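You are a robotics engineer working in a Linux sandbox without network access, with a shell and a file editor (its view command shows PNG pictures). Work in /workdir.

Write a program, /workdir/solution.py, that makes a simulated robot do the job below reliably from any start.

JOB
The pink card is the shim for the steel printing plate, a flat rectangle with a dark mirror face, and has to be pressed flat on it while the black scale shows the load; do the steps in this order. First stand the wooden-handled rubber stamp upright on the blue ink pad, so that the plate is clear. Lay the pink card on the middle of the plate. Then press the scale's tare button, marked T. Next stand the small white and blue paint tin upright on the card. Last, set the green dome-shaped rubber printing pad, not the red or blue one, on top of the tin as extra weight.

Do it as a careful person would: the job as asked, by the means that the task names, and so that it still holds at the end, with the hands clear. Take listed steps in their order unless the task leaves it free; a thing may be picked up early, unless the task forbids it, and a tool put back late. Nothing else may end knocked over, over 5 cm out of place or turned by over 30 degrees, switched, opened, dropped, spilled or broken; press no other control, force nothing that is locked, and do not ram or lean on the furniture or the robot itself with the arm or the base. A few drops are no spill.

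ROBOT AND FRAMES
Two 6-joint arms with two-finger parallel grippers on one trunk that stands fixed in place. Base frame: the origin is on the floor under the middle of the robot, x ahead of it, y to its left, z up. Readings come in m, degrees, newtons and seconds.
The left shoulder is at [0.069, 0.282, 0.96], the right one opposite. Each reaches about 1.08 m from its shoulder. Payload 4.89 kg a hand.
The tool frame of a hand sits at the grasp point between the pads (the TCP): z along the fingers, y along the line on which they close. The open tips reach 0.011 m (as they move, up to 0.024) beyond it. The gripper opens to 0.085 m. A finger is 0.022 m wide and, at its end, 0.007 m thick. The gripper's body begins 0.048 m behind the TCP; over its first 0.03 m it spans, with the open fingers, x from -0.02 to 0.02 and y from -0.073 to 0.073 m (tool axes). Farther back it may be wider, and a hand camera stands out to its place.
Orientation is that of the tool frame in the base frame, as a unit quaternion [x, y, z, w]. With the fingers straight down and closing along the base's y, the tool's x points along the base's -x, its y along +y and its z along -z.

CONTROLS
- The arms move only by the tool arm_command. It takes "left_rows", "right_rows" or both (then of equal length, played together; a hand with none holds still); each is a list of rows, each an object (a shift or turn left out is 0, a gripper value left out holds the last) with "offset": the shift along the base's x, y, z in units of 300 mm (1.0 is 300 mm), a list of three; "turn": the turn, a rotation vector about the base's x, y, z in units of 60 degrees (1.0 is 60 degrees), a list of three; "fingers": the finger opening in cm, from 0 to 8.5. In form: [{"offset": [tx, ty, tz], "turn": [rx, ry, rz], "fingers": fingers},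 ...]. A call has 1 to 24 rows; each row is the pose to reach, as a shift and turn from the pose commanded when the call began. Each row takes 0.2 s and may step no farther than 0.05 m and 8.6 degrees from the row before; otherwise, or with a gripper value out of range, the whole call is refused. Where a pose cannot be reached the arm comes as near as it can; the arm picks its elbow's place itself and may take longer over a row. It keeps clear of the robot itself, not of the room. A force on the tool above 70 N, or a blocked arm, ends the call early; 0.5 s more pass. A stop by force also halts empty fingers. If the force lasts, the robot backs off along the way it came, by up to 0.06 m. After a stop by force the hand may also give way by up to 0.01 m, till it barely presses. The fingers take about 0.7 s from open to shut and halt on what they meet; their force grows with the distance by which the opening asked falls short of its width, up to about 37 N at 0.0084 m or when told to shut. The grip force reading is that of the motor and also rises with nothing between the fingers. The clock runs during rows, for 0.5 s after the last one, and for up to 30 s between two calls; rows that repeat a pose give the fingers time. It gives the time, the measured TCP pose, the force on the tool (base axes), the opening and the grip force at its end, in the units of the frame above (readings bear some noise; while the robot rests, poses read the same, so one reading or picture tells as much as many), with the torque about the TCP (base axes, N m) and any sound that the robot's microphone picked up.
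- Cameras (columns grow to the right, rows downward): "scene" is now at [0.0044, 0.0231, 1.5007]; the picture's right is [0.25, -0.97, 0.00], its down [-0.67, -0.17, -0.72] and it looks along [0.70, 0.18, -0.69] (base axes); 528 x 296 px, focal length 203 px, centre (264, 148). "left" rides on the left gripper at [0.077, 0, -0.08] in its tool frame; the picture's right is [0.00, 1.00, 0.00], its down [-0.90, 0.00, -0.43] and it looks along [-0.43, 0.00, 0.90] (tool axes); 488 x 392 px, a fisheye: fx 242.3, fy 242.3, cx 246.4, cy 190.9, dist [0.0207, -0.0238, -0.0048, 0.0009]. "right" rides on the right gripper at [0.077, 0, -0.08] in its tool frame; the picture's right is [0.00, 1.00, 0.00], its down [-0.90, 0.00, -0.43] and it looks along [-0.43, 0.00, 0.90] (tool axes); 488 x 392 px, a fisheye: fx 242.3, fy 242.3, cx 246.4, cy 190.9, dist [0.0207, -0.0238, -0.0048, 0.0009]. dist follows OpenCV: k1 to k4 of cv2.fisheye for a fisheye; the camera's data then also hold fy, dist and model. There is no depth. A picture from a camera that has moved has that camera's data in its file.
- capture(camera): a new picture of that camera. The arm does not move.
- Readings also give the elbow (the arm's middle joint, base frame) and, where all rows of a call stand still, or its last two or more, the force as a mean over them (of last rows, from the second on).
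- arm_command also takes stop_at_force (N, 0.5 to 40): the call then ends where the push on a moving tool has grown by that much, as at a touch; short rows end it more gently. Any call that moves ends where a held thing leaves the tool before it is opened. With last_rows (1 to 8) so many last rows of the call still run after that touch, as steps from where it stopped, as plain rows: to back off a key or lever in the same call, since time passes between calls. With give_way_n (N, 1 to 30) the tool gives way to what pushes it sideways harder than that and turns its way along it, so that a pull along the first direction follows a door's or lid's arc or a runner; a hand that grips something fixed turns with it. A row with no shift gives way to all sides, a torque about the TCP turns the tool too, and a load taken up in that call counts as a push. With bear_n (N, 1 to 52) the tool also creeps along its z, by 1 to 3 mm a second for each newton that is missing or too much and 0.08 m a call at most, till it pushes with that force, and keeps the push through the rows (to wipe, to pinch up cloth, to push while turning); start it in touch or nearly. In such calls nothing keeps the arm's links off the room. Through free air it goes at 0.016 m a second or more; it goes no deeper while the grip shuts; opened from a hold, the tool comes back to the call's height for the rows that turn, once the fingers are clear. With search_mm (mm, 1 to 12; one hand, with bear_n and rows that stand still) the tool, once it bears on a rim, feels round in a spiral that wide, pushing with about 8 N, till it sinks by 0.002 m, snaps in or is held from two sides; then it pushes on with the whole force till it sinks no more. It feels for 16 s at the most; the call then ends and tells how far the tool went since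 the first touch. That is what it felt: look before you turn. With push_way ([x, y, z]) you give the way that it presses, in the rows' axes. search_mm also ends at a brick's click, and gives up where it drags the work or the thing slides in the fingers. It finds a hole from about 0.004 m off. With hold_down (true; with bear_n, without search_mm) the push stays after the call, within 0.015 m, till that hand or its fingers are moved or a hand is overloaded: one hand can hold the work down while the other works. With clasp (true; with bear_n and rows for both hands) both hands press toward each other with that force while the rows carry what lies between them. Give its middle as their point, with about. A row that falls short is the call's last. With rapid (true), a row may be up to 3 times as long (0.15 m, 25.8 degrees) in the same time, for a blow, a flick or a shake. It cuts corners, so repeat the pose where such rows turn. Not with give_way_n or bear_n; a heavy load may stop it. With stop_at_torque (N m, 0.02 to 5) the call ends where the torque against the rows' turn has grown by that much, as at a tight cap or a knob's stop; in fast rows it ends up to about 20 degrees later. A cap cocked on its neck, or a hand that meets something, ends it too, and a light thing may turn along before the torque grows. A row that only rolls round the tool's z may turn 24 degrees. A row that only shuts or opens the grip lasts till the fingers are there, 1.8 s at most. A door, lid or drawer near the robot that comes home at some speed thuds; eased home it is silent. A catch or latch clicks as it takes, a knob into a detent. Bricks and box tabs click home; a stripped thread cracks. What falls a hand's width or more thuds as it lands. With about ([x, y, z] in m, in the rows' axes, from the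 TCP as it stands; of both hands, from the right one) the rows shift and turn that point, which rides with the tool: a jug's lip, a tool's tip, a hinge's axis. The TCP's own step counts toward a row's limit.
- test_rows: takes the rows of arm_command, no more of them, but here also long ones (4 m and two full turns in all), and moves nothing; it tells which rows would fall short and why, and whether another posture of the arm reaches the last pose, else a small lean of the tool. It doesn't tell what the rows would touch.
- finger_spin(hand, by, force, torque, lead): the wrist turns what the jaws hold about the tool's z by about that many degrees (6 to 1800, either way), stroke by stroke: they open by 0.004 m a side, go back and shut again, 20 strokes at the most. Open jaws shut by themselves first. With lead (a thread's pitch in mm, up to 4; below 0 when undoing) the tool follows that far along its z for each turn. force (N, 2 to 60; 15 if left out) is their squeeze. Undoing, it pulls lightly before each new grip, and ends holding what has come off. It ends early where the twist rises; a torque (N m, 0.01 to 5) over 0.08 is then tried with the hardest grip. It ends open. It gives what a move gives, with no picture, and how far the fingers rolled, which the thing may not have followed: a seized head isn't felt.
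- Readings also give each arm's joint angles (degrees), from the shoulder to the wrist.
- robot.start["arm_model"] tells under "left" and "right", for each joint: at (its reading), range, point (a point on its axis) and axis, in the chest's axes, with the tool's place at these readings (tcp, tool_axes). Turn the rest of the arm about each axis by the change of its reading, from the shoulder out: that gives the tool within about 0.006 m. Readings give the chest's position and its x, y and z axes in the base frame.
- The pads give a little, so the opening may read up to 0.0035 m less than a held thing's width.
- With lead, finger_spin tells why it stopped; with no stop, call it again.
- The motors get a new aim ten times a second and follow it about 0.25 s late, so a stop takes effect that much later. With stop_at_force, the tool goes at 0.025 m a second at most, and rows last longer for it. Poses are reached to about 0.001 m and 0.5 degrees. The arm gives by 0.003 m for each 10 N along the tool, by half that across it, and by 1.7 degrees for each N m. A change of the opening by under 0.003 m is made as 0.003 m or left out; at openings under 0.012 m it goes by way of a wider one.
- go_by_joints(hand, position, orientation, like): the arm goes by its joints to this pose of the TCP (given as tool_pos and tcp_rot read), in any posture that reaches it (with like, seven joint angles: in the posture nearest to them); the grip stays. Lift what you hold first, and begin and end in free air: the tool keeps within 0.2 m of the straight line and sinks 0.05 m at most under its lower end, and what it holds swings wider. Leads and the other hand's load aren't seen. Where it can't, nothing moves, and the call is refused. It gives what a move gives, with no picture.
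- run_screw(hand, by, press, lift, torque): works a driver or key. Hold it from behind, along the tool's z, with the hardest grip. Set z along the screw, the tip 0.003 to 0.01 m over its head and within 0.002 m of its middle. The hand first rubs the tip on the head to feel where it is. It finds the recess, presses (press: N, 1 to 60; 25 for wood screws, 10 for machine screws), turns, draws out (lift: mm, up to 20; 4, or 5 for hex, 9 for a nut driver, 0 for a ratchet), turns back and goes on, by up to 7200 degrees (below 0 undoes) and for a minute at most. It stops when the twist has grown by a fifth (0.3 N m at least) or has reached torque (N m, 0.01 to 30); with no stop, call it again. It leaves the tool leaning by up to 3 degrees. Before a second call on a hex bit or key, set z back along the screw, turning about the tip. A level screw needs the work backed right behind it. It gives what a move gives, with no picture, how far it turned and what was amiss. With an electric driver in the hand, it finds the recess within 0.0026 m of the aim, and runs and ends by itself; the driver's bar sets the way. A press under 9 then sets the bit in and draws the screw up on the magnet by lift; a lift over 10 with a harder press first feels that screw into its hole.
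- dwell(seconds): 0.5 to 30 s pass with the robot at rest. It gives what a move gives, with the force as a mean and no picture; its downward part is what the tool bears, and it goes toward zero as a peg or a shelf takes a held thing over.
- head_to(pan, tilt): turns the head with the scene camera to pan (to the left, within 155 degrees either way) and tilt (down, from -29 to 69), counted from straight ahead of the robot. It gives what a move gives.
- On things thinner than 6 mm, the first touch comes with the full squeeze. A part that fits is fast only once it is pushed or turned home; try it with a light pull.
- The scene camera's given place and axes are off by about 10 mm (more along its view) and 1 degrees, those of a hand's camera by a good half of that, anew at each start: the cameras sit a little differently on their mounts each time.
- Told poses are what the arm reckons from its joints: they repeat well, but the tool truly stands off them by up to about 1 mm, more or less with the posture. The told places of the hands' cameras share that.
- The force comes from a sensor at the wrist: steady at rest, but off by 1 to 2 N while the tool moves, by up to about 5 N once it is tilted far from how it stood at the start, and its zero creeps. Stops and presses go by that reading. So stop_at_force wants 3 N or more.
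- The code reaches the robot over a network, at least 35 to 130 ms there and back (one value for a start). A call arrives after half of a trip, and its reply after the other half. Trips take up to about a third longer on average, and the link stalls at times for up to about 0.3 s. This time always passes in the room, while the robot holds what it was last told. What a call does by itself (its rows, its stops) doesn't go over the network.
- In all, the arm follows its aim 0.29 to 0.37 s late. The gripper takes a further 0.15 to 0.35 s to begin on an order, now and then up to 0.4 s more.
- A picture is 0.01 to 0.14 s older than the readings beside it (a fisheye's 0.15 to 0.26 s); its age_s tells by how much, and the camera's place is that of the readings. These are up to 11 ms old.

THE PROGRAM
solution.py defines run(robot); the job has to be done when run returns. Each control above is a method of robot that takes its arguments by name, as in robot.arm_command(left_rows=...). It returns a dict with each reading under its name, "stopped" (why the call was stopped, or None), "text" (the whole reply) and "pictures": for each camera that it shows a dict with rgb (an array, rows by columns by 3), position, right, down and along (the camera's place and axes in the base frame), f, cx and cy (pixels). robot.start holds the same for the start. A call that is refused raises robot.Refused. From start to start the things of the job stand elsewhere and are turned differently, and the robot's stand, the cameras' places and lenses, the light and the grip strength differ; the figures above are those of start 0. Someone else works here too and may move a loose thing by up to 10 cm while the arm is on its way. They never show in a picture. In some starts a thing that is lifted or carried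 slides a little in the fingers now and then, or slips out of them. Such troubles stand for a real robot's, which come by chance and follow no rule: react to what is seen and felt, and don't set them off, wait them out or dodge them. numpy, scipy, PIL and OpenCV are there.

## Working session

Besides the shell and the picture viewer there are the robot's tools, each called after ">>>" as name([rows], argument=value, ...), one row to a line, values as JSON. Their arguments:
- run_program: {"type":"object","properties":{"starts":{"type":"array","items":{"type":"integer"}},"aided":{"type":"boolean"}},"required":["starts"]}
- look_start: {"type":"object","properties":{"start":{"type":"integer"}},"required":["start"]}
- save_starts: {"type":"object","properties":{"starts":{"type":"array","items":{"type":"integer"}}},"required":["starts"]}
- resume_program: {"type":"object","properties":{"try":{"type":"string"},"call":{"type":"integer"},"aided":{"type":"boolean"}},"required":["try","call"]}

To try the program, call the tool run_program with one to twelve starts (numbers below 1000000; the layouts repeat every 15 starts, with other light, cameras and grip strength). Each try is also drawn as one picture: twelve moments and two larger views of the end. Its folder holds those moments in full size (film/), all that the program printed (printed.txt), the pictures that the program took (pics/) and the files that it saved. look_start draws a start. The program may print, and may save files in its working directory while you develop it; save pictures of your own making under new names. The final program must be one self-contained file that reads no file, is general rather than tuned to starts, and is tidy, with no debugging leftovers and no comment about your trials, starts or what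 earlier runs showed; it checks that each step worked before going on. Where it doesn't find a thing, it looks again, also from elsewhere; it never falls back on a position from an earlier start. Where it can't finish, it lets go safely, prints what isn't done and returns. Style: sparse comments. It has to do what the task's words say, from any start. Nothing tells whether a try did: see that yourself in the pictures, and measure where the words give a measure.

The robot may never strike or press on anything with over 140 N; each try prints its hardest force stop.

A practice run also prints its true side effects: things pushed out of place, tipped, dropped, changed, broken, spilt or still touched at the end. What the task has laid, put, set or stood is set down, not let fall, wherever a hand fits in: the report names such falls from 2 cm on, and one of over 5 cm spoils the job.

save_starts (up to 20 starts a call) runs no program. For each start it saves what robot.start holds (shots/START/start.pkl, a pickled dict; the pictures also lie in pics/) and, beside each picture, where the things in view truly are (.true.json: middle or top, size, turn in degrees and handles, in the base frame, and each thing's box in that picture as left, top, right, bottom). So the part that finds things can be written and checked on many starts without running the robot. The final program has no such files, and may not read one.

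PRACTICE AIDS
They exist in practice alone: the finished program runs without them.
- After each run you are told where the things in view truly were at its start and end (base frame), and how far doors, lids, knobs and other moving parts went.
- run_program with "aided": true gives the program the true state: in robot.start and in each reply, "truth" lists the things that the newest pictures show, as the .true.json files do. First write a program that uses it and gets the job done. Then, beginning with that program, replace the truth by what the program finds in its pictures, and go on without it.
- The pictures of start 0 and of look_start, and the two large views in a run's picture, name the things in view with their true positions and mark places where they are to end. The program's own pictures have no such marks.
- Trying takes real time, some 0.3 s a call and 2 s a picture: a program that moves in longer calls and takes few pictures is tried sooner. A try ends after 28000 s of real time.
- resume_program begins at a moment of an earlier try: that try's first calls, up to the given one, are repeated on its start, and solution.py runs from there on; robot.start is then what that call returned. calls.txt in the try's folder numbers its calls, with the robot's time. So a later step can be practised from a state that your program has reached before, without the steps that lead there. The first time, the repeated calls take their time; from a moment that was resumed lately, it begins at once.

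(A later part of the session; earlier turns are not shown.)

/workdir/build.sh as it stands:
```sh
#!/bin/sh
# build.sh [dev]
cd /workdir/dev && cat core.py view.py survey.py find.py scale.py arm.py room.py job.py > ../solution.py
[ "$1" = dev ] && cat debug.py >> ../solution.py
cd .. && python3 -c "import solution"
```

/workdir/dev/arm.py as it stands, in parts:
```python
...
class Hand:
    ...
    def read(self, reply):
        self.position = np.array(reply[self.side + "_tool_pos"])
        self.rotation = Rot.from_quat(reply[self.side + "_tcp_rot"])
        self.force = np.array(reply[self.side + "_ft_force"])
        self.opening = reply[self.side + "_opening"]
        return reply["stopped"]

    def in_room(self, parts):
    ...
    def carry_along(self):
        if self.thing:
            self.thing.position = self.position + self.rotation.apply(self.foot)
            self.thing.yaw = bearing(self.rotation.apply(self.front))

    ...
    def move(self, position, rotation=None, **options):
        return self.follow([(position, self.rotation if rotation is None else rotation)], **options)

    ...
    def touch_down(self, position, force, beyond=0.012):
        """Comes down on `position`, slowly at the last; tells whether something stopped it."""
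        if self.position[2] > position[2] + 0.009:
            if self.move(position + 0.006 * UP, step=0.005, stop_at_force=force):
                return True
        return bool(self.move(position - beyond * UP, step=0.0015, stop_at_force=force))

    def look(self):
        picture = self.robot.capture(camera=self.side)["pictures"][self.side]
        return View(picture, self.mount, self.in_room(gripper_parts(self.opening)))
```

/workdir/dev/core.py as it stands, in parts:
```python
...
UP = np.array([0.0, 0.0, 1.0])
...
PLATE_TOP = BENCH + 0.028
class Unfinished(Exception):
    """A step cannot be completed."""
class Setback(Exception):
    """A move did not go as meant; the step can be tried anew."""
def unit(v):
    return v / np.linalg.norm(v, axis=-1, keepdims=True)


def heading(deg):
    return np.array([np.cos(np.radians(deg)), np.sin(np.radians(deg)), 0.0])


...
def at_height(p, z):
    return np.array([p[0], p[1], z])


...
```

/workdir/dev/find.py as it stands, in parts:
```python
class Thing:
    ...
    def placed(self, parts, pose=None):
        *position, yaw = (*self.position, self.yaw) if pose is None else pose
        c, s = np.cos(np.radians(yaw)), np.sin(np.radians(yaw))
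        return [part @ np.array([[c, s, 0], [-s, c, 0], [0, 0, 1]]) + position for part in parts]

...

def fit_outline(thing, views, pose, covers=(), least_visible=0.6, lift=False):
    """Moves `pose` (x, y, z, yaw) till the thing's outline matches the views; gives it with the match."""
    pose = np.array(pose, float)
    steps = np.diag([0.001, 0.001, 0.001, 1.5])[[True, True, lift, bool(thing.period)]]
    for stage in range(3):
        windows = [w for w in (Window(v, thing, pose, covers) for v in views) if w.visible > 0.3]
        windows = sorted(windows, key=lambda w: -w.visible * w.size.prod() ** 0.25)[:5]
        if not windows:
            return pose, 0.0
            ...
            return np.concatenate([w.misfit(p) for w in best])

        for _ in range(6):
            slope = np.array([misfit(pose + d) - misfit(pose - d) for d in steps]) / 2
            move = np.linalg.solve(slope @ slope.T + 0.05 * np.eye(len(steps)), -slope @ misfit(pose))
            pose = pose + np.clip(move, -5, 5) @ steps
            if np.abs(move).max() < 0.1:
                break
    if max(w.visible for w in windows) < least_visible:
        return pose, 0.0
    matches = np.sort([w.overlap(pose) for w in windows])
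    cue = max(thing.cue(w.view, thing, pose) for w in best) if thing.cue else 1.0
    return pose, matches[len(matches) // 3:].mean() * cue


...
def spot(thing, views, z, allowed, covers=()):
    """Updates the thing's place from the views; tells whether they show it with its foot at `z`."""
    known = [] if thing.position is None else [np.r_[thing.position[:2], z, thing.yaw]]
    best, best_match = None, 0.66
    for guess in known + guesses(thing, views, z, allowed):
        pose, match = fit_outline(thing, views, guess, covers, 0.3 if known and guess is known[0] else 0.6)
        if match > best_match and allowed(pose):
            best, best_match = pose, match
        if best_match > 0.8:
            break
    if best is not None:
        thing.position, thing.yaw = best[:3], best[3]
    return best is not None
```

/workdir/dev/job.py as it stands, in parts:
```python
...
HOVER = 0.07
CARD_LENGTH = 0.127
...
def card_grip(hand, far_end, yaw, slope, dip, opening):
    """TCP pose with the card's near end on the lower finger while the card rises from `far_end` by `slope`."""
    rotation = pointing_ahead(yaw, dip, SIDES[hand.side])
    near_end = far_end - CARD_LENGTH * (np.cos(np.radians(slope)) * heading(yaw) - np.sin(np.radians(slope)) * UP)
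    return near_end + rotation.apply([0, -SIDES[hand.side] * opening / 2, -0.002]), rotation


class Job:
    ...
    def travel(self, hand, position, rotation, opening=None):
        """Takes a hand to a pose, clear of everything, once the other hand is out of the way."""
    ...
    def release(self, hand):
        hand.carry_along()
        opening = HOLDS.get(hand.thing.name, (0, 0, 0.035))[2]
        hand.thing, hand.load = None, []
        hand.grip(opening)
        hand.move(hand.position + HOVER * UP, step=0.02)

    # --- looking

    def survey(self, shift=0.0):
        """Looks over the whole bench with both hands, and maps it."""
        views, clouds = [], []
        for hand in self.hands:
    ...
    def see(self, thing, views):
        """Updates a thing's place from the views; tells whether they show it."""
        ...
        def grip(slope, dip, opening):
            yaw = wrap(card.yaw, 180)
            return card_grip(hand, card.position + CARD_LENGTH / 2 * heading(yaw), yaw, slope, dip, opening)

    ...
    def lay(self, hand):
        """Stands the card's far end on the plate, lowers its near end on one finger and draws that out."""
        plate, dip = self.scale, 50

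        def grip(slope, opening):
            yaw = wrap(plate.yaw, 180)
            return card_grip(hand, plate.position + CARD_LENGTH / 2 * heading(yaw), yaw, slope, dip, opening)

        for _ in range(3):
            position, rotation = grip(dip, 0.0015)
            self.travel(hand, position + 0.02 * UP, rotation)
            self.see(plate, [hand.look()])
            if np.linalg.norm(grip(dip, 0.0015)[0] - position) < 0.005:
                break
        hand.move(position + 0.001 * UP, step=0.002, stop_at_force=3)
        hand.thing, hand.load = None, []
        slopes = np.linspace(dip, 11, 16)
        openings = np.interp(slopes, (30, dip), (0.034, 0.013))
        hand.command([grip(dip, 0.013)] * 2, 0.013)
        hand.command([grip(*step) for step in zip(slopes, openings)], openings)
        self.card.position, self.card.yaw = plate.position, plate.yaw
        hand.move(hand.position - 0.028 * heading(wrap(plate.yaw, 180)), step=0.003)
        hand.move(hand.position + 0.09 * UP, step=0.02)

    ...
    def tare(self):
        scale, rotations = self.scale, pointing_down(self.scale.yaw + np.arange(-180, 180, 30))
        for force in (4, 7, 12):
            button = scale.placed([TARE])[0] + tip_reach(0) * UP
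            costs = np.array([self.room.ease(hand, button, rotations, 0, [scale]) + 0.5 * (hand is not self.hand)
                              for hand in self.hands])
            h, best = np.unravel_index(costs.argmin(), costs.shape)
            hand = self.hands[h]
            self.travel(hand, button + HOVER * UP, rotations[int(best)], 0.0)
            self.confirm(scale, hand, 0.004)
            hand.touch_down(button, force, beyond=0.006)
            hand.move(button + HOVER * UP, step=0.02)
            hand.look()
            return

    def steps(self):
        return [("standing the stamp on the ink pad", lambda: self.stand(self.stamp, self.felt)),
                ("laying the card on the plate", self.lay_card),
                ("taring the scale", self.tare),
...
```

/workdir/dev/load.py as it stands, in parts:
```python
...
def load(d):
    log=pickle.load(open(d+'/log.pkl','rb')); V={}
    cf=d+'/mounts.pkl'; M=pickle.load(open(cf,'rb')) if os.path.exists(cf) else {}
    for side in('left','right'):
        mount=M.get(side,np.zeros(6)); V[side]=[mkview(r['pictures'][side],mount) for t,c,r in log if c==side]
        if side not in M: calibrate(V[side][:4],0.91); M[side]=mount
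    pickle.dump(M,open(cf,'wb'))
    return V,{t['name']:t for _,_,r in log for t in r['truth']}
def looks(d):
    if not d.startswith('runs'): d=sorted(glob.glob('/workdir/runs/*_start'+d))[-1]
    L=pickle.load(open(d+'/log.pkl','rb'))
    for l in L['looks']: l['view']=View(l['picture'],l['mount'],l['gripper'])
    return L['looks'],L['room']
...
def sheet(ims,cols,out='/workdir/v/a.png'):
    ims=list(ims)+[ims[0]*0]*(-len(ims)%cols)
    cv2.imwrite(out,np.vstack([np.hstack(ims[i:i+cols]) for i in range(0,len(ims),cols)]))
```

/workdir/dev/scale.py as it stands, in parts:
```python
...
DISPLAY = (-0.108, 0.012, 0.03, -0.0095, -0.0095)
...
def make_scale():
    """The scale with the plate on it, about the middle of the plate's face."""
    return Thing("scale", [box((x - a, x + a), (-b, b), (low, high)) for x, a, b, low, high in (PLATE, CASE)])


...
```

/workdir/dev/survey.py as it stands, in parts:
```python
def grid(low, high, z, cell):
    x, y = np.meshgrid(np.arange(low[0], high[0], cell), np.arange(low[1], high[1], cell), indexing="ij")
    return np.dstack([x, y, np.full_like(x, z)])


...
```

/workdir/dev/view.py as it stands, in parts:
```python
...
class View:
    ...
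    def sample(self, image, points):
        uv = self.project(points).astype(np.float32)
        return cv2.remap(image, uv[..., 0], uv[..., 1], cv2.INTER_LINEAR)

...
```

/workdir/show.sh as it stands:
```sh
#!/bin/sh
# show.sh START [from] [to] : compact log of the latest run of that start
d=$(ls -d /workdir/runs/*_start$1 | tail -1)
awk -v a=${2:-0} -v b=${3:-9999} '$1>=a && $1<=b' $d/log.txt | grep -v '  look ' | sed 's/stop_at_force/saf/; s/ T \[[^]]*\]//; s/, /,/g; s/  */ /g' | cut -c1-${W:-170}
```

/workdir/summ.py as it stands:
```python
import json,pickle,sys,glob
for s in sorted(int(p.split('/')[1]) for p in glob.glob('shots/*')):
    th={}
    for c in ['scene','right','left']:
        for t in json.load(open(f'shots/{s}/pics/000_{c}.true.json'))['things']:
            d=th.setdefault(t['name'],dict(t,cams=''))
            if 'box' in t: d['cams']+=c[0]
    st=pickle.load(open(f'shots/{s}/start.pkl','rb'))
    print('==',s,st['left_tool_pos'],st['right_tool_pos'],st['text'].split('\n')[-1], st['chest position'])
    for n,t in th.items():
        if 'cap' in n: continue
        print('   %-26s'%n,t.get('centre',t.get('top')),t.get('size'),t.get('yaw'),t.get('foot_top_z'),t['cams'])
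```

```bash
cd /workdir && W=130 ./show.sh 54 | grep -v ' cmd .*op 0.085' | head -220; nproc; free -g; python3 summ.py | head -80
```

```text
 0 0.0 SURVEY
 30 42.2 SEE scale True [0.5495 0.0734 0.938 ] 0.2 err [-0.5 0.4] 0.2 true [0.55 0.073 0.933] tilt 0 1.9s
 30 42.2 SEE ink pad True [ 0.6696 -0.2063 0.91 ] 85.7 err [-0.4 1.7] -0.3 true [ 0.67 -0.208 0.924] tilt None 0.6s
 30 42.2 SEE card True [ 0.3652 -0.1257 0.91 ] 131.5 err [-0.8 -1.7] 0.5 true [ 0.366 -0.124 0.911] tilt 0 0.5s
 30 42.2 SEE stamp True [0.5498 0.0726 0.938 ] 92.3 err [-0.2 -0.4] 2.3 true [0.55 0.073 0.977] tilt 0 0.7s
 30 42.2 SEE tin True [0.6039 0.3688 0.91 ] 0.0 err [-0.1 -0.2] 0.0 true [0.604 0.369 0.946] tilt 0 0.2s
 30 42.2 SEE green pad True [0.3584 0.2391 0.91 ] 0.0 err [-1.6 0.1] 0.0 true [0.36 0.239 0.938] tilt 0 0.3s
 30 42.2 STAND stamp ink pad
 30 42.2 FIND ink pad
 33 65.7 SEE ink pad True [ 0.669 -0.207 0.91 ] 86.1 err [-1. 1.] 0.1 true [ 0.67 -0.208 0.924] tilt None 0.1s
 33 65.7 PICK stamp ink pad
 34 68.2 cmd right 3 {} [0.6695,-0.2071,1.0845] F [0.0,0.4,0.5] op 0.0653 0.1 
 35 72.4 cmd right 17 {} [0.5498,0.073,1.0728] F [-0.1,-0.3,-0.3] op 0.0653 0.1 
 36 73.4 cmd right 1 {} [0.5498,0.073,1.0699] F [0.5,0.4,0.2] op 0.0653 0.0 
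 37 73.4 SEE stamp True [0.5493 0.0738 0.938 ] 87.2 err [-0.7 0.8] -2.8 true [0.55 0.073 0.977] tilt 0 0.1s
 38 74.7 cmd right 1 {} [0.5496,0.0731,1.0496] F [0.2,0.2,0.3] op 0.0653 0.0 
 39 77.5 cmd right 10 {'saf': 5} [0.549,0.074,1.0005] F [0.4,0.1,-0.1] op 0.0653 0.0 
 40 77.5 SEE stamp True [0.5491 0.0741 0.938 ] 88.0 err [-0.9 1.1] -2.0 true [0.55 0.073 0.977] tilt 0 0.1s
 41 80.0 cmd right 3 {} [0.549,0.074,1.0008] F [0.1,0.5,0.5] op 0.0304 33.7 
 41 80.0 PUT right stamp ink pad
 42 81.1 cmd right 1 {} [0.5488,0.0741,1.0147] F [-0.1,0.0,-0.9] op 0.0304 34.2 
 43 85.1 cmd right 16 {} [0.6693,-0.2067,1.0116] F [0.2,0.6,-0.3] op 0.0304 33.9 
 44 85.1 SEE ink pad True [ 0.6664 -0.2088 0.91 ] 86.6 err [-3.6 -0.8] 0.6 true [ 0.67 -0.208 0.924] tilt None 0.1s
 45 87.0 cmd right 4 {'saf': 3} [0.669,-0.2074,0.9927] F [0.2,0.3,0.1] op 0.0307 33.6 
 46 89.1 cmd right 12 {'saf': 3} [0.6687,-0.2073,0.9868] F [0.1,0.5,1.4] op 0.0307 33.8 STOP stopped in row 7 (right hand): the fo
 47 91.1 cmd right 3 {} [0.6687,-0.2073,0.9869] F [-0.1,0.4,0.2] op 0.0647 0.0 
 48 92.7 cmd right 4 {} [0.6686,-0.2071,1.0564] F [-0.5,0.3,-0.3] op 0.0647 0.0 
 48 92.7 FIND stamp
 49 92.7 SEE stamp True [ 0.6693 -0.2057 0.924 ] 84.9 err [0.3 1.3] -3.1 true [ 0.669 -0.207 0.963] tilt 0 0.1s
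 49 92.7 LAY_CARD
 49 92.7 FIND card
 50 95.0 cmd right 3 {} [0.6686,-0.207,1.0563] F [-0.1,1.1,-0.2] op 0.0848 0.0 
 51 99.2 cmd right 17 {} [0.3657,-0.126,1.0717] F [0.3,-0.2,0.2] op 0.0848 0.1 
 52 99.2 SEE card True [ 0.3658 -0.1228 0.91 ] 131.3 err [-0.2 1.2] 0.3 true [ 0.366 -0.124 0.911] tilt 0 0.1s
 52 99.2 SLIDE 
 53 102.2 cmd right 3 {} [0.3655,-0.1226,1.0425] F [0.3,0.3,0.5] op 0.0848 0.3 
 54 103.2 cmd right 1 {} [0.366,-0.1229,1.0124] F [0.2,0.4,-0.3] op 0.0848 0.1 
 55 103.2 SEE card True [ 0.3654 -0.1231 0.91 ] 131.3 err [-0.6 0.9] 0.3 true [ 0.366 -0.124 0.911] tilt 0 0.1s
 56 107.3 cmd right 8 {'saf': 5} [0.3652,-0.123,0.9373] F [0.3,0.0,-0.1] op 0.0848 0.1 
 57 107.3 SEE card True [ 0.3657 -0.1219 0.91 ] 131.4 err [-0.3 2.1] 0.4 true [ 0.366 -0.124 0.911] tilt 0 0.1s
 58 108.8 cmd right 2 {'saf': 3} [0.3651,-0.1222,0.9285] F [0.1,0.0,0.3] op 0.0848 0.1 
 60 116.4 cmd right 24 {'bear_n': 9} [0.3363,-0.1262,0.9223] F [2.7,0.9,9.3] op 0.0861 3.1 
 62 119.8 cmd right 5 {} [0.327,-0.1277,1.0187] F [-0.2,0.3,0.2] op 0.0848 0.2 
 62 119.8 FIND card
 63 119.8 SEE card True [ 0.3305 -0.1287 0.91 ] 159.9 err [-0.5 0.3] 0.9 true [ 0.331 -0.129 0.911] tilt 0 0.1s
 63 119.8 PINCH left
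 64 125.8 cmd right 24 {} [0.4097,-0.5629,1.1586] F [0.1,0.6,0.3] op 0.0848 0.1 
 65 127.2 cmd right 3 {} [0.4203,-0.6204,1.1696] F [0.1,-0.2,-0.3] op 0.0848 0.0 
 66 129.4 cmd left 3 {} [0.4202,0.6198,1.1698] F [-1.0,0.1,-0.1] op 0.03 0.1 
 67 135.1 cmd left 24 {} [0.3169,0.1721,1.0716] F [1.4,1.2,-0.9] op 0.03 0.0 
 68 138.7 cmd left 14 {} [0.2544,-0.1009,1.009] F [3.2,1.0,-1.6] op 0.03 0.0 
 69 139.7 cmd left 1 {} [0.2546,-0.1014,1.005] F [2.8,0.4,-1.1] op 0.03 0.0 
 70 139.7 SEE card True [ 0.3317 -0.1274 0.91 ] 159.6 err [0.7 1.6] 0.6 true [ 0.331 -0.129 0.911] tilt 0 0.1s
 71 141.9 cmd left 6 {} [0.2296,-0.0895,0.9153] F [3.9,1.2,-1.8] op 0.03 0.1 
 72 144.7 cmd left 10 {'saf': 5} [0.2722,-0.1051,0.9154] F [3.2,0.8,-2.7] op 0.03 0.1 
 73 146.5 cmd left 3 {} [0.2721,-0.1051,0.9155] F [3.2,1.3,-2.8] op 0.0132 0.1 
 74 149.3 cmd left 10 {} [0.2799,-0.1074,0.96] F [3.6,1.3,-2.5] op 0.0132 0.0 
 75 151.3 cmd left 3 {} [0.2798,-0.1074,0.96] F [3.9,1.1,-2.7] op 0.0023 33.6 
 75 151.3 LAY left
 76 152.4 cmd left 1 {} [0.2798,-0.1075,0.9719] F [4.3,1.0,-2.9] op 0.0023 33.1 
 77 156.4 cmd left 16 {} [0.5299,0.0735,1.0572] F [3.4,1.1,-1.9] op 0.0023 33.8 
 78 156.4 SEE scale True [0.5493 0.0739 0.938 ] 0.1 err [-0.7 0.9] 0.1 true [0.55 0.073 0.933] tilt 0 0.4s
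 79 159.9 cmd left 10 {'saf': 3} [0.5311,0.0733,1.0391] F [3.2,1.3,-1.2] op 0.0023 34.1 
 80 161.8 cmd left 2 {} [0.5354,0.0734,1.0404] F [3.0,1.1,-1.5] op 0.0129 0.0 
 81 165.7 cmd left 16 {} [0.5002,0.0741,0.975] F [3.4,1.1,-0.5] op 0.0347 0.1 
 82 168.5 cmd left 10 {} [0.4719,0.0737,0.9754] F [4.0,1.3,-1.4] op 0.0347 0.0 
 83 170.3 cmd left 5 {} [0.4719,0.0739,1.0652] F [3.5,1.1,-1.5] op 0.0347 0.1 
 83 170.3 FIND card
 84 170.3 SEE card True [0.5592 0.0713 0.938 ] -0.1 err [0.2 1.3] -0.1 true [0.559 0.07 0.939] tilt 0 0.1s
 84 170.3 FIND scale
 85 170.3 SEE scale True [0.5494 0.0741 0.938 ] 0.0 err [-0.6 1.1] 0.0 true [0.55 0.073 0.933] tilt 0 0.4s
 85 170.3 SLIDE 
 86 173.8 cmd left 3 {} [0.472,0.0739,1.065] F [3.0,1.7,-1.3] op 0.0848 0.1 
 87 179.4 cmd left 24 {} [0.5256,0.0724,1.0507] F [-1.0,0.5,-1.1] op 0.0848 0.0 
 88 183.0 cmd left 14 {} [0.5597,0.0715,1.0413] F [-0.5,0.0,-0.3] op 0.0848 0.1 
 89 183.0 SEE card True [0.5595 0.0694 0.938 ] 0.1 err [ 0.5 -0.6] 0.1 true [0.559 0.07 0.939] tilt 0 0.1s
 90 187.1 cmd left 8 {'saf': 5} [0.5597,0.0693,0.965] F [0.0,-0.2,-0.3] op 0.0848 0.1 
 91 187.1 SEE card True [0.5591 0.0694 0.938 ] 0.3 err [ 0.1 -0.6] 0.3 true [0.559 0.07 0.939] tilt 0 0.2s
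 92 188.7 cmd left 2 {'saf': 3} [0.5589,0.0692,0.9569] F [-0.1,0.4,-0.6] op 0.0848 0.0 
 94 193.2 cmd left 8 {'bear_n': 9} [0.5509,0.0736,0.9504] F [1.9,-0.4,8.0] op 0.0861 3.1 
 95 194.9 cmd left 5 {} [0.5492,0.0745,1.0466] F [0.0,0.5,-0.6] op 0.0848 0.1 
 95 194.9 FIND card
 96 194.9 SEE card True [0.5515 0.0745 0.938 ] -0.3 err [ 0.5 -0.5] -0.3 true [0.551 0.075 0.939] tilt 0 0.1s
 96 194.9 FIND scale
 97 194.9 SEE scale True [0.55 0.0736 0.938 ] -0.0 err [-0. 0.6] -0.0 true [0.55 0.073 0.933] tilt 0 0.5s
 97 194.9 TARE
 98 198.2 cmd left 3 {} [0.5492,0.0745,1.0463] F [-0.3,0.1,-1.0] op 0.0 25.2 
 99 200.7 cmd left 8 {} [0.4418,0.0184,1.0278] F [0.3,0.4,-0.6] op 0.0 25.1 
100 201.7 cmd left 1 {} [0.4421,0.0185,1.0237] F [0.0,0.6,-0.6] op 0.0 25.4 
101 201.7 SEE scale True [0.5506 0.073 0.938 ] -0.2 err [ 0.6 -0. ] -0.2 true [0.55 0.073 0.933] tilt 0 0.5s
102 205.7 cmd left 13 {'saf': 4} [0.4422,0.0182,0.9608] F [-0.2,0.0,-0.9] op 0.0 25.0 
103 208.1 cmd left 9 {'saf': 4} [0.4422,0.0188,0.9528] F [-0.4,-0.1,1.5] op 0.0 30.3 STOP stopped in row 9 (left hand): the force 
104 209.7 cmd left 4 {} [0.4414,0.019,1.0234] F [0.4,0.2,-0.9] op 0.0 25.6 
105 209.7 STAND tin card
105 209.7 FIND card
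106 209.7 SEE card True [0.5532 0.0756 0.938 ] -0.4 err [2.2 0.6] -0.4 true [0.551 0.075 0.939] tilt 0 0.1s
106 209.7 PICK tin card
110 219.1 SEE tin True [0.6037 0.3688 0.91 ] 0.0 err [-0.3 -0.2] 0.0 true [0.604 0.369 0.946] tilt 0 0.0s
113 223.1 SEE tin False [0.6037 0.3688 0.91 ] 0.0 err [-0.3 -0.2] 0.0 true [0.604 0.369 0.946] tilt 0 0.1s
113 223.1 RAISED in pick Setback('the tin is not where it was')
113 223.1 LET_GO
113 223.1 FIND tin
114 223.1 SEE tin False [0.6037 0.3688 0.91 ] 0.0 err [-0.3 -0.2] 0.0 true [0.604 0.369 0.946] tilt 0 0.1s
117 227.0 SEE tin True [0.6045 0.3688 0.91 ] 0.0 err [ 0.5 -0.2] 0.0 true [0.604 0.369 0.946] tilt 0 0.0s
117 227.0 PICK tin card
120 230.5 SEE tin True [0.604 0.3693 0.91 ] 0.0 err [0. 0.3] 0.0 true [0.604 0.369 0.946] tilt 0 0.1s
123 234.6 SEE tin False [0.604 0.3693 0.91 ] 0.0 err [0. 0.3] 0.0 true [0.604 0.369 0.946] tilt 0 0.1s
123 234.6 RAISED in pick Setback('the tin is not where it was')
123 234.6 LET_GO
123 234.6 FIND tin
124 234.6 SEE tin True [0.6036 0.3694 0.91 ] 0.0 err [-0.4 0.4] 0.0 true [0.604 0.369 0.946] tilt 0 0.1s
124 234.6 PICK tin card
128 238.8 SEE tin True [0.6039 0.3695 0.91 ] 0.0 err [-0.1 0.5] 0.0 true [0.604 0.369 0.946] tilt 0 0.1s
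131 242.8 SEE tin True [0.604 0.3692 0.91 ] 0.0 err [0. 0.2] 0.0 true [0.604 0.369 0.946] tilt 0 0.1s
132 245.1 cmd left 3 {} [0.6039,0.3695,0.9551] F [0.8,0.6,0.8] op 0.0736 39.8 
132 245.1 PUT left tin card
133 246.3 cmd left 1 {} [0.6035,0.3692,0.969] F [0.2,1.1,-3.6] op 0.0736 39.9 
134 250.3 cmd left 16 {} [0.5531,0.0754,1.0096] F [-0.2,0.3,-4.2] op 0.0733 39.8 
135 250.3 SEE card True [0.5509 0.0753 0.938 ] -0.7 err [-0.1 0.3] -0.7 true [0.551 0.075 0.939] tilt 0 0.1s
136 252.2 cmd left 4 {'saf': 3} [0.5533,0.0764,0.9904] F [-0.1,1.1,-2.8] op 0.0733 39.5 
137 253.6 cmd left 12 {'saf': 3} [0.5532,0.0765,0.9882] F [0.2,0.8,-2.3] op 0.0733 39.6 STOP stopped in row 4 (left hand): the for
139 257.0 FIND tin
140 257.0 SEE tin True [0.554 0.077 0.9395] -0.0 err [1. 1.] 0.0 true [0.553 0.076 0.976] tilt 0 0.0s
140 257.0 STAND green pad tin
140 257.0 FIND tin
141 257.0 SEE tin True [0.554 0.077 0.9395] -0.0 err [1. 1.] 0.0 true [0.553 0.076 0.976] tilt 0 0.0s
141 257.0 PICK green pad tin
144 271.2 cmd right 24 {} [0.3874,-0.1707,1.0892] F [0.3,-0.1,-0.1] op 0.0848 0.1 
145 276.2 cmd right 21 {} [0.3588,0.239,1.0168] F [-0.4,-0.1,0.6] op 0.0848 0.0 
146 277.2 cmd right 1 {} [0.3587,0.2389,1.0074] F [0.4,0.5,0.0] op 0.0848 0.0 
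147 277.2 SEE green pad True [0.4368 0.2093 0.91 ] 0.0 err [-0.2 0.3] 0.0 true [0.437 0.209 0.938] tilt 0 0.0s
147 277.2 RAISED in pick Setback('the green pad has moved')
147 277.2 LET_GO
147 277.2 FIND green pad
148 277.2 SEE green pad True [0.4369 0.2093 0.91 ] 0.0 err [-0.1 0.3] 0.0 true [0.437 0.209 0.938] tilt 0 0.0s
148 277.2 PICK green pad tin
149 280.4 cmd right 7 {} [0.4364,0.2098,1.018] F [0.1,0.4,0.0] op 0.0848 0.1 
150 281.4 cmd right 1 {} [0.4372,0.2088,1.0075] F [0.1,0.3,0.6] op 0.0848 0.0 
151 281.4 SEE green pad True [0.4371 0.2082 0.91 ] 0.0 err [ 0.1 -0.8] 0.0 true [0.437 0.209 0.938] tilt 0 0.0s
152 282.6 cmd right 1 {} [0.4376,0.208,0.9879] F [-0.3,0.5,0.1] op 0.0848 0.1 
153 285.4 cmd right 10 {'saf': 5} [0.4366,0.2086,0.9381] F [0.2,0.5,0.5] op 0.0848 0.1 
154 285.4 SEE green pad True [0.4359 0.2083 0.91 ] 0.0 err [-1.1 -0.7] 0.0 true [0.437 0.209 0.938] tilt 0 0.1s
155 287.6 cmd right 3 {} [0.4369,0.2082,0.9402] F [0.7,-0.3,4.6] op 0.0521 34.5 
155 287.6 PUT right green pad tin
156 289.1 cmd right 2 {} [0.4369,0.2083,0.9868] F [-0.1,0.4,-1.2] op 0.0515 33.4 
157 292.2 cmd right 12 {} [0.5546,0.0772,1.0666] F [0.1,0.5,-1.4] op 0.0508 38.6 
158 292.2 SEE tin False [0.554 0.077 0.9395] -0.0 err [1. 1.] 0.0 true [0.553 0.076 0.976] tilt 0 0.0s
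159 294.1 cmd right 4 {'saf': 3} [0.5551,0.0764,1.0479] F [0.0,0.2,-1.1] op 0.0508 38.0 
160 296.0 cmd right 13 {'saf': 3} [0.5552,0.0768,1.0429] F [0.5,0.3,0.8] op 0.0508 38.1 STOP stopped in row 6 (right hand): the fo
162 299.6 FIND green pad
163 299.6 SEE green pad True [0.5531 0.0767 1.0115] 0.5 err [ 0.1 -0.3] 0.0 true [0.553 0.077 1.04 ] tilt 0 0.0s
2
               total        used        free      shared  buff/cache   available
Mem:               3           0           3           0           0           3
Swap:              0           0           0
== 0 [0.5508, 0.3183, 1.1557] [0.3819, -0.068, 1.2106] head pan, tilt: [14.3, 43.6] [0.0001, -0.0001, 0.9602]
   rubber stamp               [0.65, 0.133, 0.977] [0.062, 0.032, 0.078] 90.0 [0.938, 1.016] srl
   stamp pad                  [0.908, -0.267, 0.924] [0.096, 0.058] 42.0 None 
   delivery card              [0.683, -0.071, 0.911] [0.127, 0.076, 0.002] 162.0 [0.91, 0.912] srl
   steel printing plate       [0.65, 0.133, 0.933] [0.1, 0.15, 0.01] 90.0 [0.928, 0.938] srl
   ink scale tare button      [0.542, 0.078, 0.929] None None None rl
   small enamel tin           [0.55, 0.39, 0.946] [0.074, 0.074, 0.072] 72.0 [0.91, 0.982] srl
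   spare printing pad         [0.47, 0.274, 0.938] [0.058, 0.058, 0.056] -123.0 [0.91, 0.966] srl
   ink scale                  [0.628, 0.133, 0.919] [0.17, 0.22, 0.018] -90.0 [0.91, 0.928] srl
   red ink bottle             [0.828, 0.36, 0.974] [0.062, 0.062, 0.128] -82.0 [0.91, 1.038] sl
   thinner bottle             [0.838, 0.25, 0.974] [0.062, 0.062, 0.128] -96.0 [0.91, 1.038] srl
   blue ink bottle            [0.828, 0.47, 0.974] [0.062, 0.062, 0.128] -90.0 [0.91, 1.038] srl
   stirring stick             [0.868, 0.13, 0.988] [0.014, 0.014, 0.162] 90.0 [0.914, 1.062] srl
   stick pot                  [0.868, 0.11, 0.947] [0.052, 0.052, 0.075] 90.0 [0.91, 0.985] srl
== 1 [0.4904, 0.2715, 1.2124] [0.4597, -0.117, 1.1945] head pan, tilt: [6.4, 45.1] [0.0001, 0.0, 0.9599]
   rubber stamp               [0.6, 0.072, 0.977] [0.062, 0.032, 0.078] 90.0 [0.938, 1.016] srl
   stamp pad                  [0.835, -0.334, 0.924] [0.096, 0.058] 68.0 None 
   delivery card              [0.463, -0.266, 0.911] [0.127, 0.076, 0.002] 150.0 [0.91, 0.912] srl
   steel printing plate       [0.6, 0.072, 0.933] [0.1, 0.15, 0.01] 90.0 [0.928, 0.938] srl
   ink scale tare button      [0.492, 0.017, 0.929] None None None rl
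   small enamel tin           [0.658, 0.233, 0.946] [0.074, 0.074, 0.072] -14.0 [0.91, 0.982] srl
   spare printing pad         [0.495, 0.351, 0.938] [0.058, 0.058, 0.056] -155.0 [0.91, 0.966] srl
   ink scale                  [0.578, 0.072, 0.919] [0.17, 0.22, 0.018] -90.0 [0.91, 0.928] srl
   thinner bottle             [0.788, 0.25, 0.974] [0.062, 0.062, 0.128] -96.0 [0.91, 1.038] srl
   red ink bottle             [0.778, 0.36, 0.974] [0.062, 0.062, 0.128] -82.0 [0.91, 1.038] srl
   stirring stick             [0.818, 0.13, 0.988] [0.014, 0.014, 0.162] 90.0 [0.914, 1.062] sl
   printed green-grip toothbrush [0.528, -0.427, 0.923] [0.186, 0.014, 0.018] 178.0 [0.914, 0.932] srl
   blue ink bottle            [0.778, 0.47, 0.974] [0.062, 0.062, 0.128] -90.0 [0.91, 1.038] srl
== 2 [0.4563, 0.5852, 1.176] [0.4736, 0.0263, 1.1583] head pan, tilt: [10.8, 53.5] [0.0001, 0.0001, 0.9601]
   rubber stamp               [0.6, 0.231, 0.977] [0.062, 0.032, 0.078] 90.0 [0.938, 1.016] srl
   stamp pad                  [0.588, 0.047, 0.924] [0.096, 0.058] 98.0 None 
   delivery card              [0.458, -0.116, 0.911] [0.127, 0.076, 0.002] -102.0 [0.91, 0.912] srl
   steel printing plate       [0.6, 0.231, 0.933] [0.1, 0.15, 0.01] 90.0 [0.928, 0.938] srl
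   ink scale tare button      [0.492, 0.176, 0.929] None None None rl
   small enamel tin           [0.5, 0.492, 0.946] [0.074, 0.074, 0.072] -39.0 [0.91, 0.982] srl
   spare printing pad         [0.613, 0.638, 0.938] [0.058, 0.058, 0.056] -144.0 [0.91, 0.966] srl
   ink pad                    [0.552, 0.042, 0.918] [0.11, 0.144, 0.016] 98.0 [0.91, 0.926] srl
   ink scale                  [0.578, 0.231, 0.919] [0.17, 0.22, 0.018] -90.0 [0.91, 0.928] srl
   printed green-grip toothbrush [0.528, -0.269, 0.923] [0.186, 0.014, 0.018] 178.0 [0.914, 0.932] srl
   blue ink bottle            [0.778, 0.52, 0.974] [0.062, 0.062, 0.128] -90.0 [0.91, 1.038] srl
   stirring stick             [0.818, 0.18, 0.988] [0.014, 0.014, 0.162] 90.0 [0.914, 1.062] sr
   printed pink-grip toothbrush [0.528, -0.309, 0.923] [0.186, 0.014, 0.018] 180.0 [0.914, 0.932] sr
   steel curing tray          [0.528, -0.309, 0.918] [0.15, 0.215, 0.016] 90.0 [0.91, 0.926] srl
== 3 [0.5017, 0.45, 1.2445] [0.3854, -0.045, 1.239] head pan, tilt: [1.5, 46.3] [-0.0, -0.0001, 0.96]
   rubber stamp               [0.6, 0.164, 0.977] [0.062, 0.032, 0.078] 90.0 [0.938, 1.016] srl
   stamp pad                  [0.792, -0.276, 0.924] [0.096, 0.058] 61.0 None 
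   delivery card              [0.407, -0.041, 0.911] [0.127, 0.076, 0.002] 100.0 [0.91, 0.912] srl
   steel printing plate       [0.6, 0.164, 0.933] [0.1, 0.15, 0.01] 90.0 [0.928, 0.938] srl
   ink scale tare button      [0.492, 0.109, 0.929] None None None rl
   small enamel tin           [0.678, 0.408, 0.946] [0.074, 0.074, 0.072] -126.0 [0.91, 0.982] srl
   spare printing pad         [0.385, 0.397, 0.938] [0.058, 0.058, 0.056] 7.0 [0.91, 0.966] srl
   blue ink bottle            [0.778, 0.47, 0.974] [0.062, 0.062, 0.128] -90.0 [0.91, 1.038] srl
   red ink bottle             [0.778, 0.36, 0.974] [0.062, 0.062, 0.128] -82.0 [0.91, 1.038] srl
   ink scale                  [0.578, 0.164, 0.919] [0.17, 0.22, 0.018] -90.0 [0.91, 0.928] srl
   thinner bottle             [0.788, 0.25, 0.974] [0.062, 0.062, 0.128] -96.0 [0.91, 1.038] sl
== 4 [0.4769, 0.4385, 1.2115] [0.388, -0.0012, 1.235] head pan, tilt: [14.1, 44.7] [-0.0, 0.0001, 0.9601]
   rubber stamp               [0.65, 0.127, 0.977] [0.062, 0.032, 0.078] 90.0 [0.938, 1.016] srl
   stamp pad                  [0.873, -0.188, 0.924] [0.096, 0.058] -162.0 None 
   delivery card              [0.542, -0.056, 0.911] [0.127, 0.076, 0.002] -58.0 [0.91, 0.912] srl
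   steel printing plate       [0.65, 0.127, 0.933] [0.1, 0.15, 0.01] 90.0 [0.928, 0.938] srl
   ink scale tare button      [0.542, 0.072, 0.929] None None None rl
   small enamel tin           [0.459, 0.448, 0.946] [0.074, 0.074, 0.072] 2.0 [0.91, 0.982] srl
   spare printing pad         [0.583, 0.525, 0.938] [0.058, 0.058, 0.056] -37.0 [0.91, 0.966] srl
   ink scale                  [0.628, 0.127, 0.919] [0.17, 0.22, 0.018] -90.0 [0.91, 0.928] srl
   blue ink bottle            [0.828, 0.42, 0.974] [0.062, 0.062, 0.128] -90.0 [0.91, 1.038] srl
   red ink bottle             [0.828, 0.31, 0.974] [0.062, 0.062, 0.128] -82.0 [0.91, 1.038] sl
== 5 [0.4591, 0.4088, 1.1835] [0.3853, -0.0484, 1.1899] head pan, tilt: [18.5, 55.4] [-0.0, 0.0, 0.96]
   rubber stamp               [0.6, 0.104, 0.977] [0.062, 0.032, 0.078] 90.0 [0.938, 1.016] srl
   stamp pad                  [0.874, -0.074, 0.924] [0.096, 0.058] -151.0 None 
   delivery card              [0.467, -0.105, 0.911] [0.127, 0.076, 0.002] 129.0 [0.91, 0.912] srl
   steel printing plate       [0.6, 0.104, 0.933] [0.1, 0.15, 0.01] 90.0 [0.928, 0.938] srl
   ink scale tare button      [0.492, 0.049, 0.929] None None None rl
   small enamel tin           [0.642, 0.465, 0.946] [0.074, 0.074, 0.072] -128.0 [0.91, 0.982] srl
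   spare printing pad         [0.52, 0.512, 0.938] [0.058, 0.058, 0.056] -47.0 [0.91, 0.966] srl
   ink scale                  [0.578, 0.104, 0.919] [0.17, 0.22, 0.018] -90.0 [0.91, 0.928] srl
   blue ink bottle            [0.778, 0.42, 0.974] [0.062, 0.062, 0.128] -90.0 [0.91, 1.038] srl
   red ink bottle             [0.778, 0.31, 0.974] [0.062, 0.062, 0.128] -82.0 [0.91, 1.038] sl
   thinner bottle             [0.788, 0.2, 0.974] [0.062, 0.062, 0.128] -96.0 [0.91, 1.038] srl
== 6 [0.4356, 0.3533, 1.2488] [0.3873, -0.0235, 1.2372] head pan, tilt: [13.5, 46.9] [-0.0002, -0.0, 0.96]
   rubber stamp               [0.6, 0.11, 0.977] [0.062, 0.032, 0.078] 90.0 [0.938, 1.016] srlTraceback (most recent call last):
  File "/workdir/summ.py", line 12, in <module>
    print('   %-26s'%n,t.get('centre',t.get('top')),t.get('size'),t.get('yaw'),t.get('foot_top_z'),t['cams'])
    ~~~~~^^^^^^^^^^^^^^^^^^^^^^^^^^^^^^^^^^^^^^^^^^^^^^^^^^^^^^^^^^^^^^^^^^^^^^^^^^^^^^^^^^^^^^^^^^^^^^^^^^^^
BrokenPipeError: [Errno 32] Broken pipe
```

```bash
cd /workdir && ls runs/009_start54 runs/009_start54/film; cat runs/009_start54/printed.txt; ls runs
```

```text
runs/009_start54:
calls.txt
film
film.png
log.pkl
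log.txt
pics
printed.txt
solution.py

runs/009_start54/film:
00_0s.png
01_28s.png
02_41s.png
03_78s.png
04_99s.png
05_126s.png
06_145s.png
07_170s.png
08_202s.png
09_238s.png
10_265s.png
11_309s.png
the tin is not where it was
the tin is not where it was
the green pad has moved
calls 165, looks 52, clock 309, real 540
002_start0
003_start9
004_start9
005_start15
005_start17
005_start18
005_start20
005_start21
005_start22
005_start23
005_start26
005_start27
005_start29
006_start30
006_start35
006_start38
006_start42
008_start39
009_start54
```

```bash
cd /workdir && cat > dev/t_disp.py <<'E'
exec(open('/workdir/dev/load.py').read())
L,_=looks(sys.argv[1]); ims=[]
for l in L:
    if l['n'] in map(int,sys.argv[2:]):
        v=l['view']; t=l['truth']['steel printing plate']; c=np.array(t['centre'])
        pts=grid((c[0]-0.108-0.02,c[1]-0.075),(c[0]-0.108+0.02,c[1]+0.045),PLATE_TOP-0.0095,0.0004)[::-1,::-1]
        im=v.sample(v.rgb,np.ascontiguousarray(pts))[:100,:300,::-1]
        im=np.ascontiguousarray(im); cv2.putText(im,str(l['n']),(2,12),0,0.4,(0,255,255)); ims.append(im)
sheet(ims,3)
E
python3 dev/t_disp.py 54 84 85 89 96 97 101 105 106 140; grep -n "heard\|sound" runs/009_start54/log.txt | cut -c1-400; sed -n 100,108p runs/009_start54/calls.txt | cut -c1-250
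```

```text
145:103 208.1   cmd left 9 {'stop_at_force': 4} [0.4422, 0.0188, 0.9528] F [-0.4, -0.1, 1.5] T [-0.01, -0.07, 0.02] op 0.0 30.3 STOP stopped in row 9 (left hand): the force on the tool changed by as much as was asked; the commanded pose now lies on the row's line, as far along as the tool got heard: click
100 201.7 s arm_command
101 201.8 s capture
102 205.7 s arm_command
103 208.1 s arm_command
104 209.7 s arm_command
105 209.8 s capture
106 210.0 s capture
107 213.1 s arm_command
108 218.1 s arm_command
```

View /workdir/v/a.png

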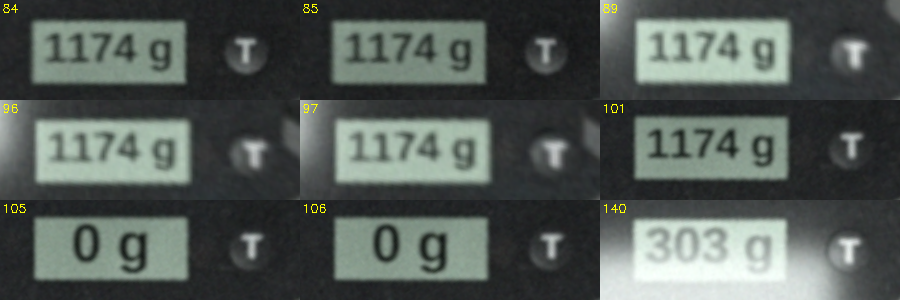

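```bash
cd /workdir && python3 - <<'E'
import re
def sub(f,a,b):
    s=open('dev/'+f).read(); assert s.count(a)==1,(f,a,s.count(a)); open('dev/'+f,'w').write(s.replace(a,b))
sub('find.py','def fit_outline(thing, views, pose, covers=(), least_visible=0.6, lift=False):','def fit_outline(thing, views, pose, covers=(), expected=False, lift=False):')
sub('find.py','if max(w.visible for w in windows) < least_visible:','if max(w.visible for w in windows) < (0.3 if expected else 0.6):')
sub('find.py','for w in best) if thing.cue else 1.0','for w in best) if thing.cue and not expected else 1.0')
sub('find.py','covers, 0.3 if known and guess is known[0] else 0.6)','covers, bool(known) and guess is known[0])')
open('dev/scale.py','a').write('''

def shows_zero(scale, view):
    """Whether the display holds just one digit and its unit; None where it cannot be read."""
    face = scale.placed([grid((DISPLAY[0] - 0.006, -0.025), (DISPLAY[0] + 0.007, 0.025), DISPLAY[3], 0.0005)])[0]
    shade = view.sample(view.shade, face)
    ink = np.abs(shade[:, 2:] - shade[:, :-2]).mean(0)
    middle, ends = ink[22:-22].mean(), np.r_[ink[:10], ink[-10:]].mean()
    return None if middle < 0.01 or view.sample(view.open_sight, face).min() < 0.5 else ends < 0.4 * middle
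''')
sub('arm.py','''        self.opening = reply[self.side + "_opening"]
''','''        self.opening = reply[self.side + "_opening"]
        self.clicked = "click" in reply["text"]
''')
sub('arm.py','''        self.force = np.array(reply[self.side + "_ft_force"])
''','')
sub('arm.py','''        if self.position[2] > position[2] + 0.009:
            if self.move(position + 0.006 * UP, step=0.005, stop_at_force=force):
                return True
        return bool(self.move(position - beyond * UP, step=0.0015, stop_at_force=force))
''','''        if self.position[2] > position[2] + 0.009:
            self.move(position + 0.006 * UP, step=0.005, stop_at_force=force)
        stopped = self.move(position - beyond * UP, step=0.0015, stop_at_force=force)
        if stopped and self.position[2] > position[2] + 0.003:
            stopped = self.move(position - beyond * UP, step=0.0015, stop_at_force=force + 2)
        return bool(stopped)
''')
sub('job.py','''            hand.touch_down(button, force, beyond=0.006)
            hand.move(button + HOVER * UP, step=0.02)
            hand.look()
            return
''','''            hand.touch_down(button, force, beyond=0.006)
            clicked = hand.clicked
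            hand.move(button + HOVER * UP, step=0.02)
            zero = shows_zero(scale, hand.look())
            if zero or (clicked and (zero is None or force > 4)):
                return
        raise Unfinished("the scale does not show zero")
''')
sub('job.py','''            hand.carry_along()
            view = hand.look()
            self.see(support, [view])
            if np.linalg.norm(support.top - before) < 0.008:
                break
        if not hand.touch_down(position, 3):
''','''            hand.carry_along()
            if not self.see(support, [hand.look()]):
                self.travel(hand, position + 0.025 * UP - 0.065 * unit(rotation.apply([1, 0, 0]) * [1, 1, 0]), rotation)
                hand.carry_along()
                if not self.see(support, [hand.look()]):
                    raise Setback(f"the {support.name} is not where it was")
                self.travel(hand, position + 0.025 * UP, rotation)
            if np.linalg.norm(support.top - before) < 0.008:
                break
        if not hand.touch_down(position, 4.5):
''')
sub('job.py','''            position, rotation = grip(dip, 0.0015)
''','''            position, rotation = grip(dip, 0.0015)
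''')
sub('job.py','''            return card_grip(hand, plate.position + CARD_LENGTH / 2 * heading(yaw), yaw, slope, dip, opening)
''','''            return card_grip(hand, plate.position + (CARD_LENGTH / 2 - 0.007) * heading(yaw), yaw, slope, dip, opening)
''')
E
cat > dev/t_zero.py <<'E'
exec(open('/workdir/dev/load.py').read())
for s in sys.argv[1:]:
  L,_=looks(s)
  for l in L[14:]:
    t=l['truth'].get('steel printing plate')
    if not t: continue
    sc=make_scale(); sc.position=at_height(t['centre'],PLATE_TOP); v=l['view']
    face = sc.placed([grid((DISPLAY[0] - 0.006, -0.025), (DISPLAY[0] + 0.007, 0.025), DISPLAY[3], 0.0005)])[0]
    shade = v.sample(v.shade, face); ink = np.abs(shade[:, 2:] - shade[:, :-2]).mean(0)
    if np.linalg.norm(l['position']-face[0,0])<0.2: print(l['n'],shows_zero(sc,v),'%.3f %.3f'%(ink[22:-22].mean(), np.r_[ink[:10], ink[-10:]].mean()),end=' | ')
E
python3 dev/t_zero.py 54; ./build.sh dev
```

```text
37 False 0.042 0.054 | 40 False 0.026 0.035 | 57 None 0.008 0.005 | 78 False 0.060 0.091 | 84 False 0.088 0.129 | 85 False 0.088 0.132 | 89 False 0.076 0.078 | 91 False 0.115 0.128 | 96 False 0.073 0.076 | 97 False 0.074 0.074 | 101 False 0.114 0.163 | 105 True 0.175 0.005 | 106 True 0.175 0.006 | 135 True 0.026 0.004 | 140 False 0.038 0.045 | 141 False 0.038 0.043 | 151 None 0.173 0.068 | 154 None 0.000 0.148 | 158 False 0.016 0.015 | 
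```

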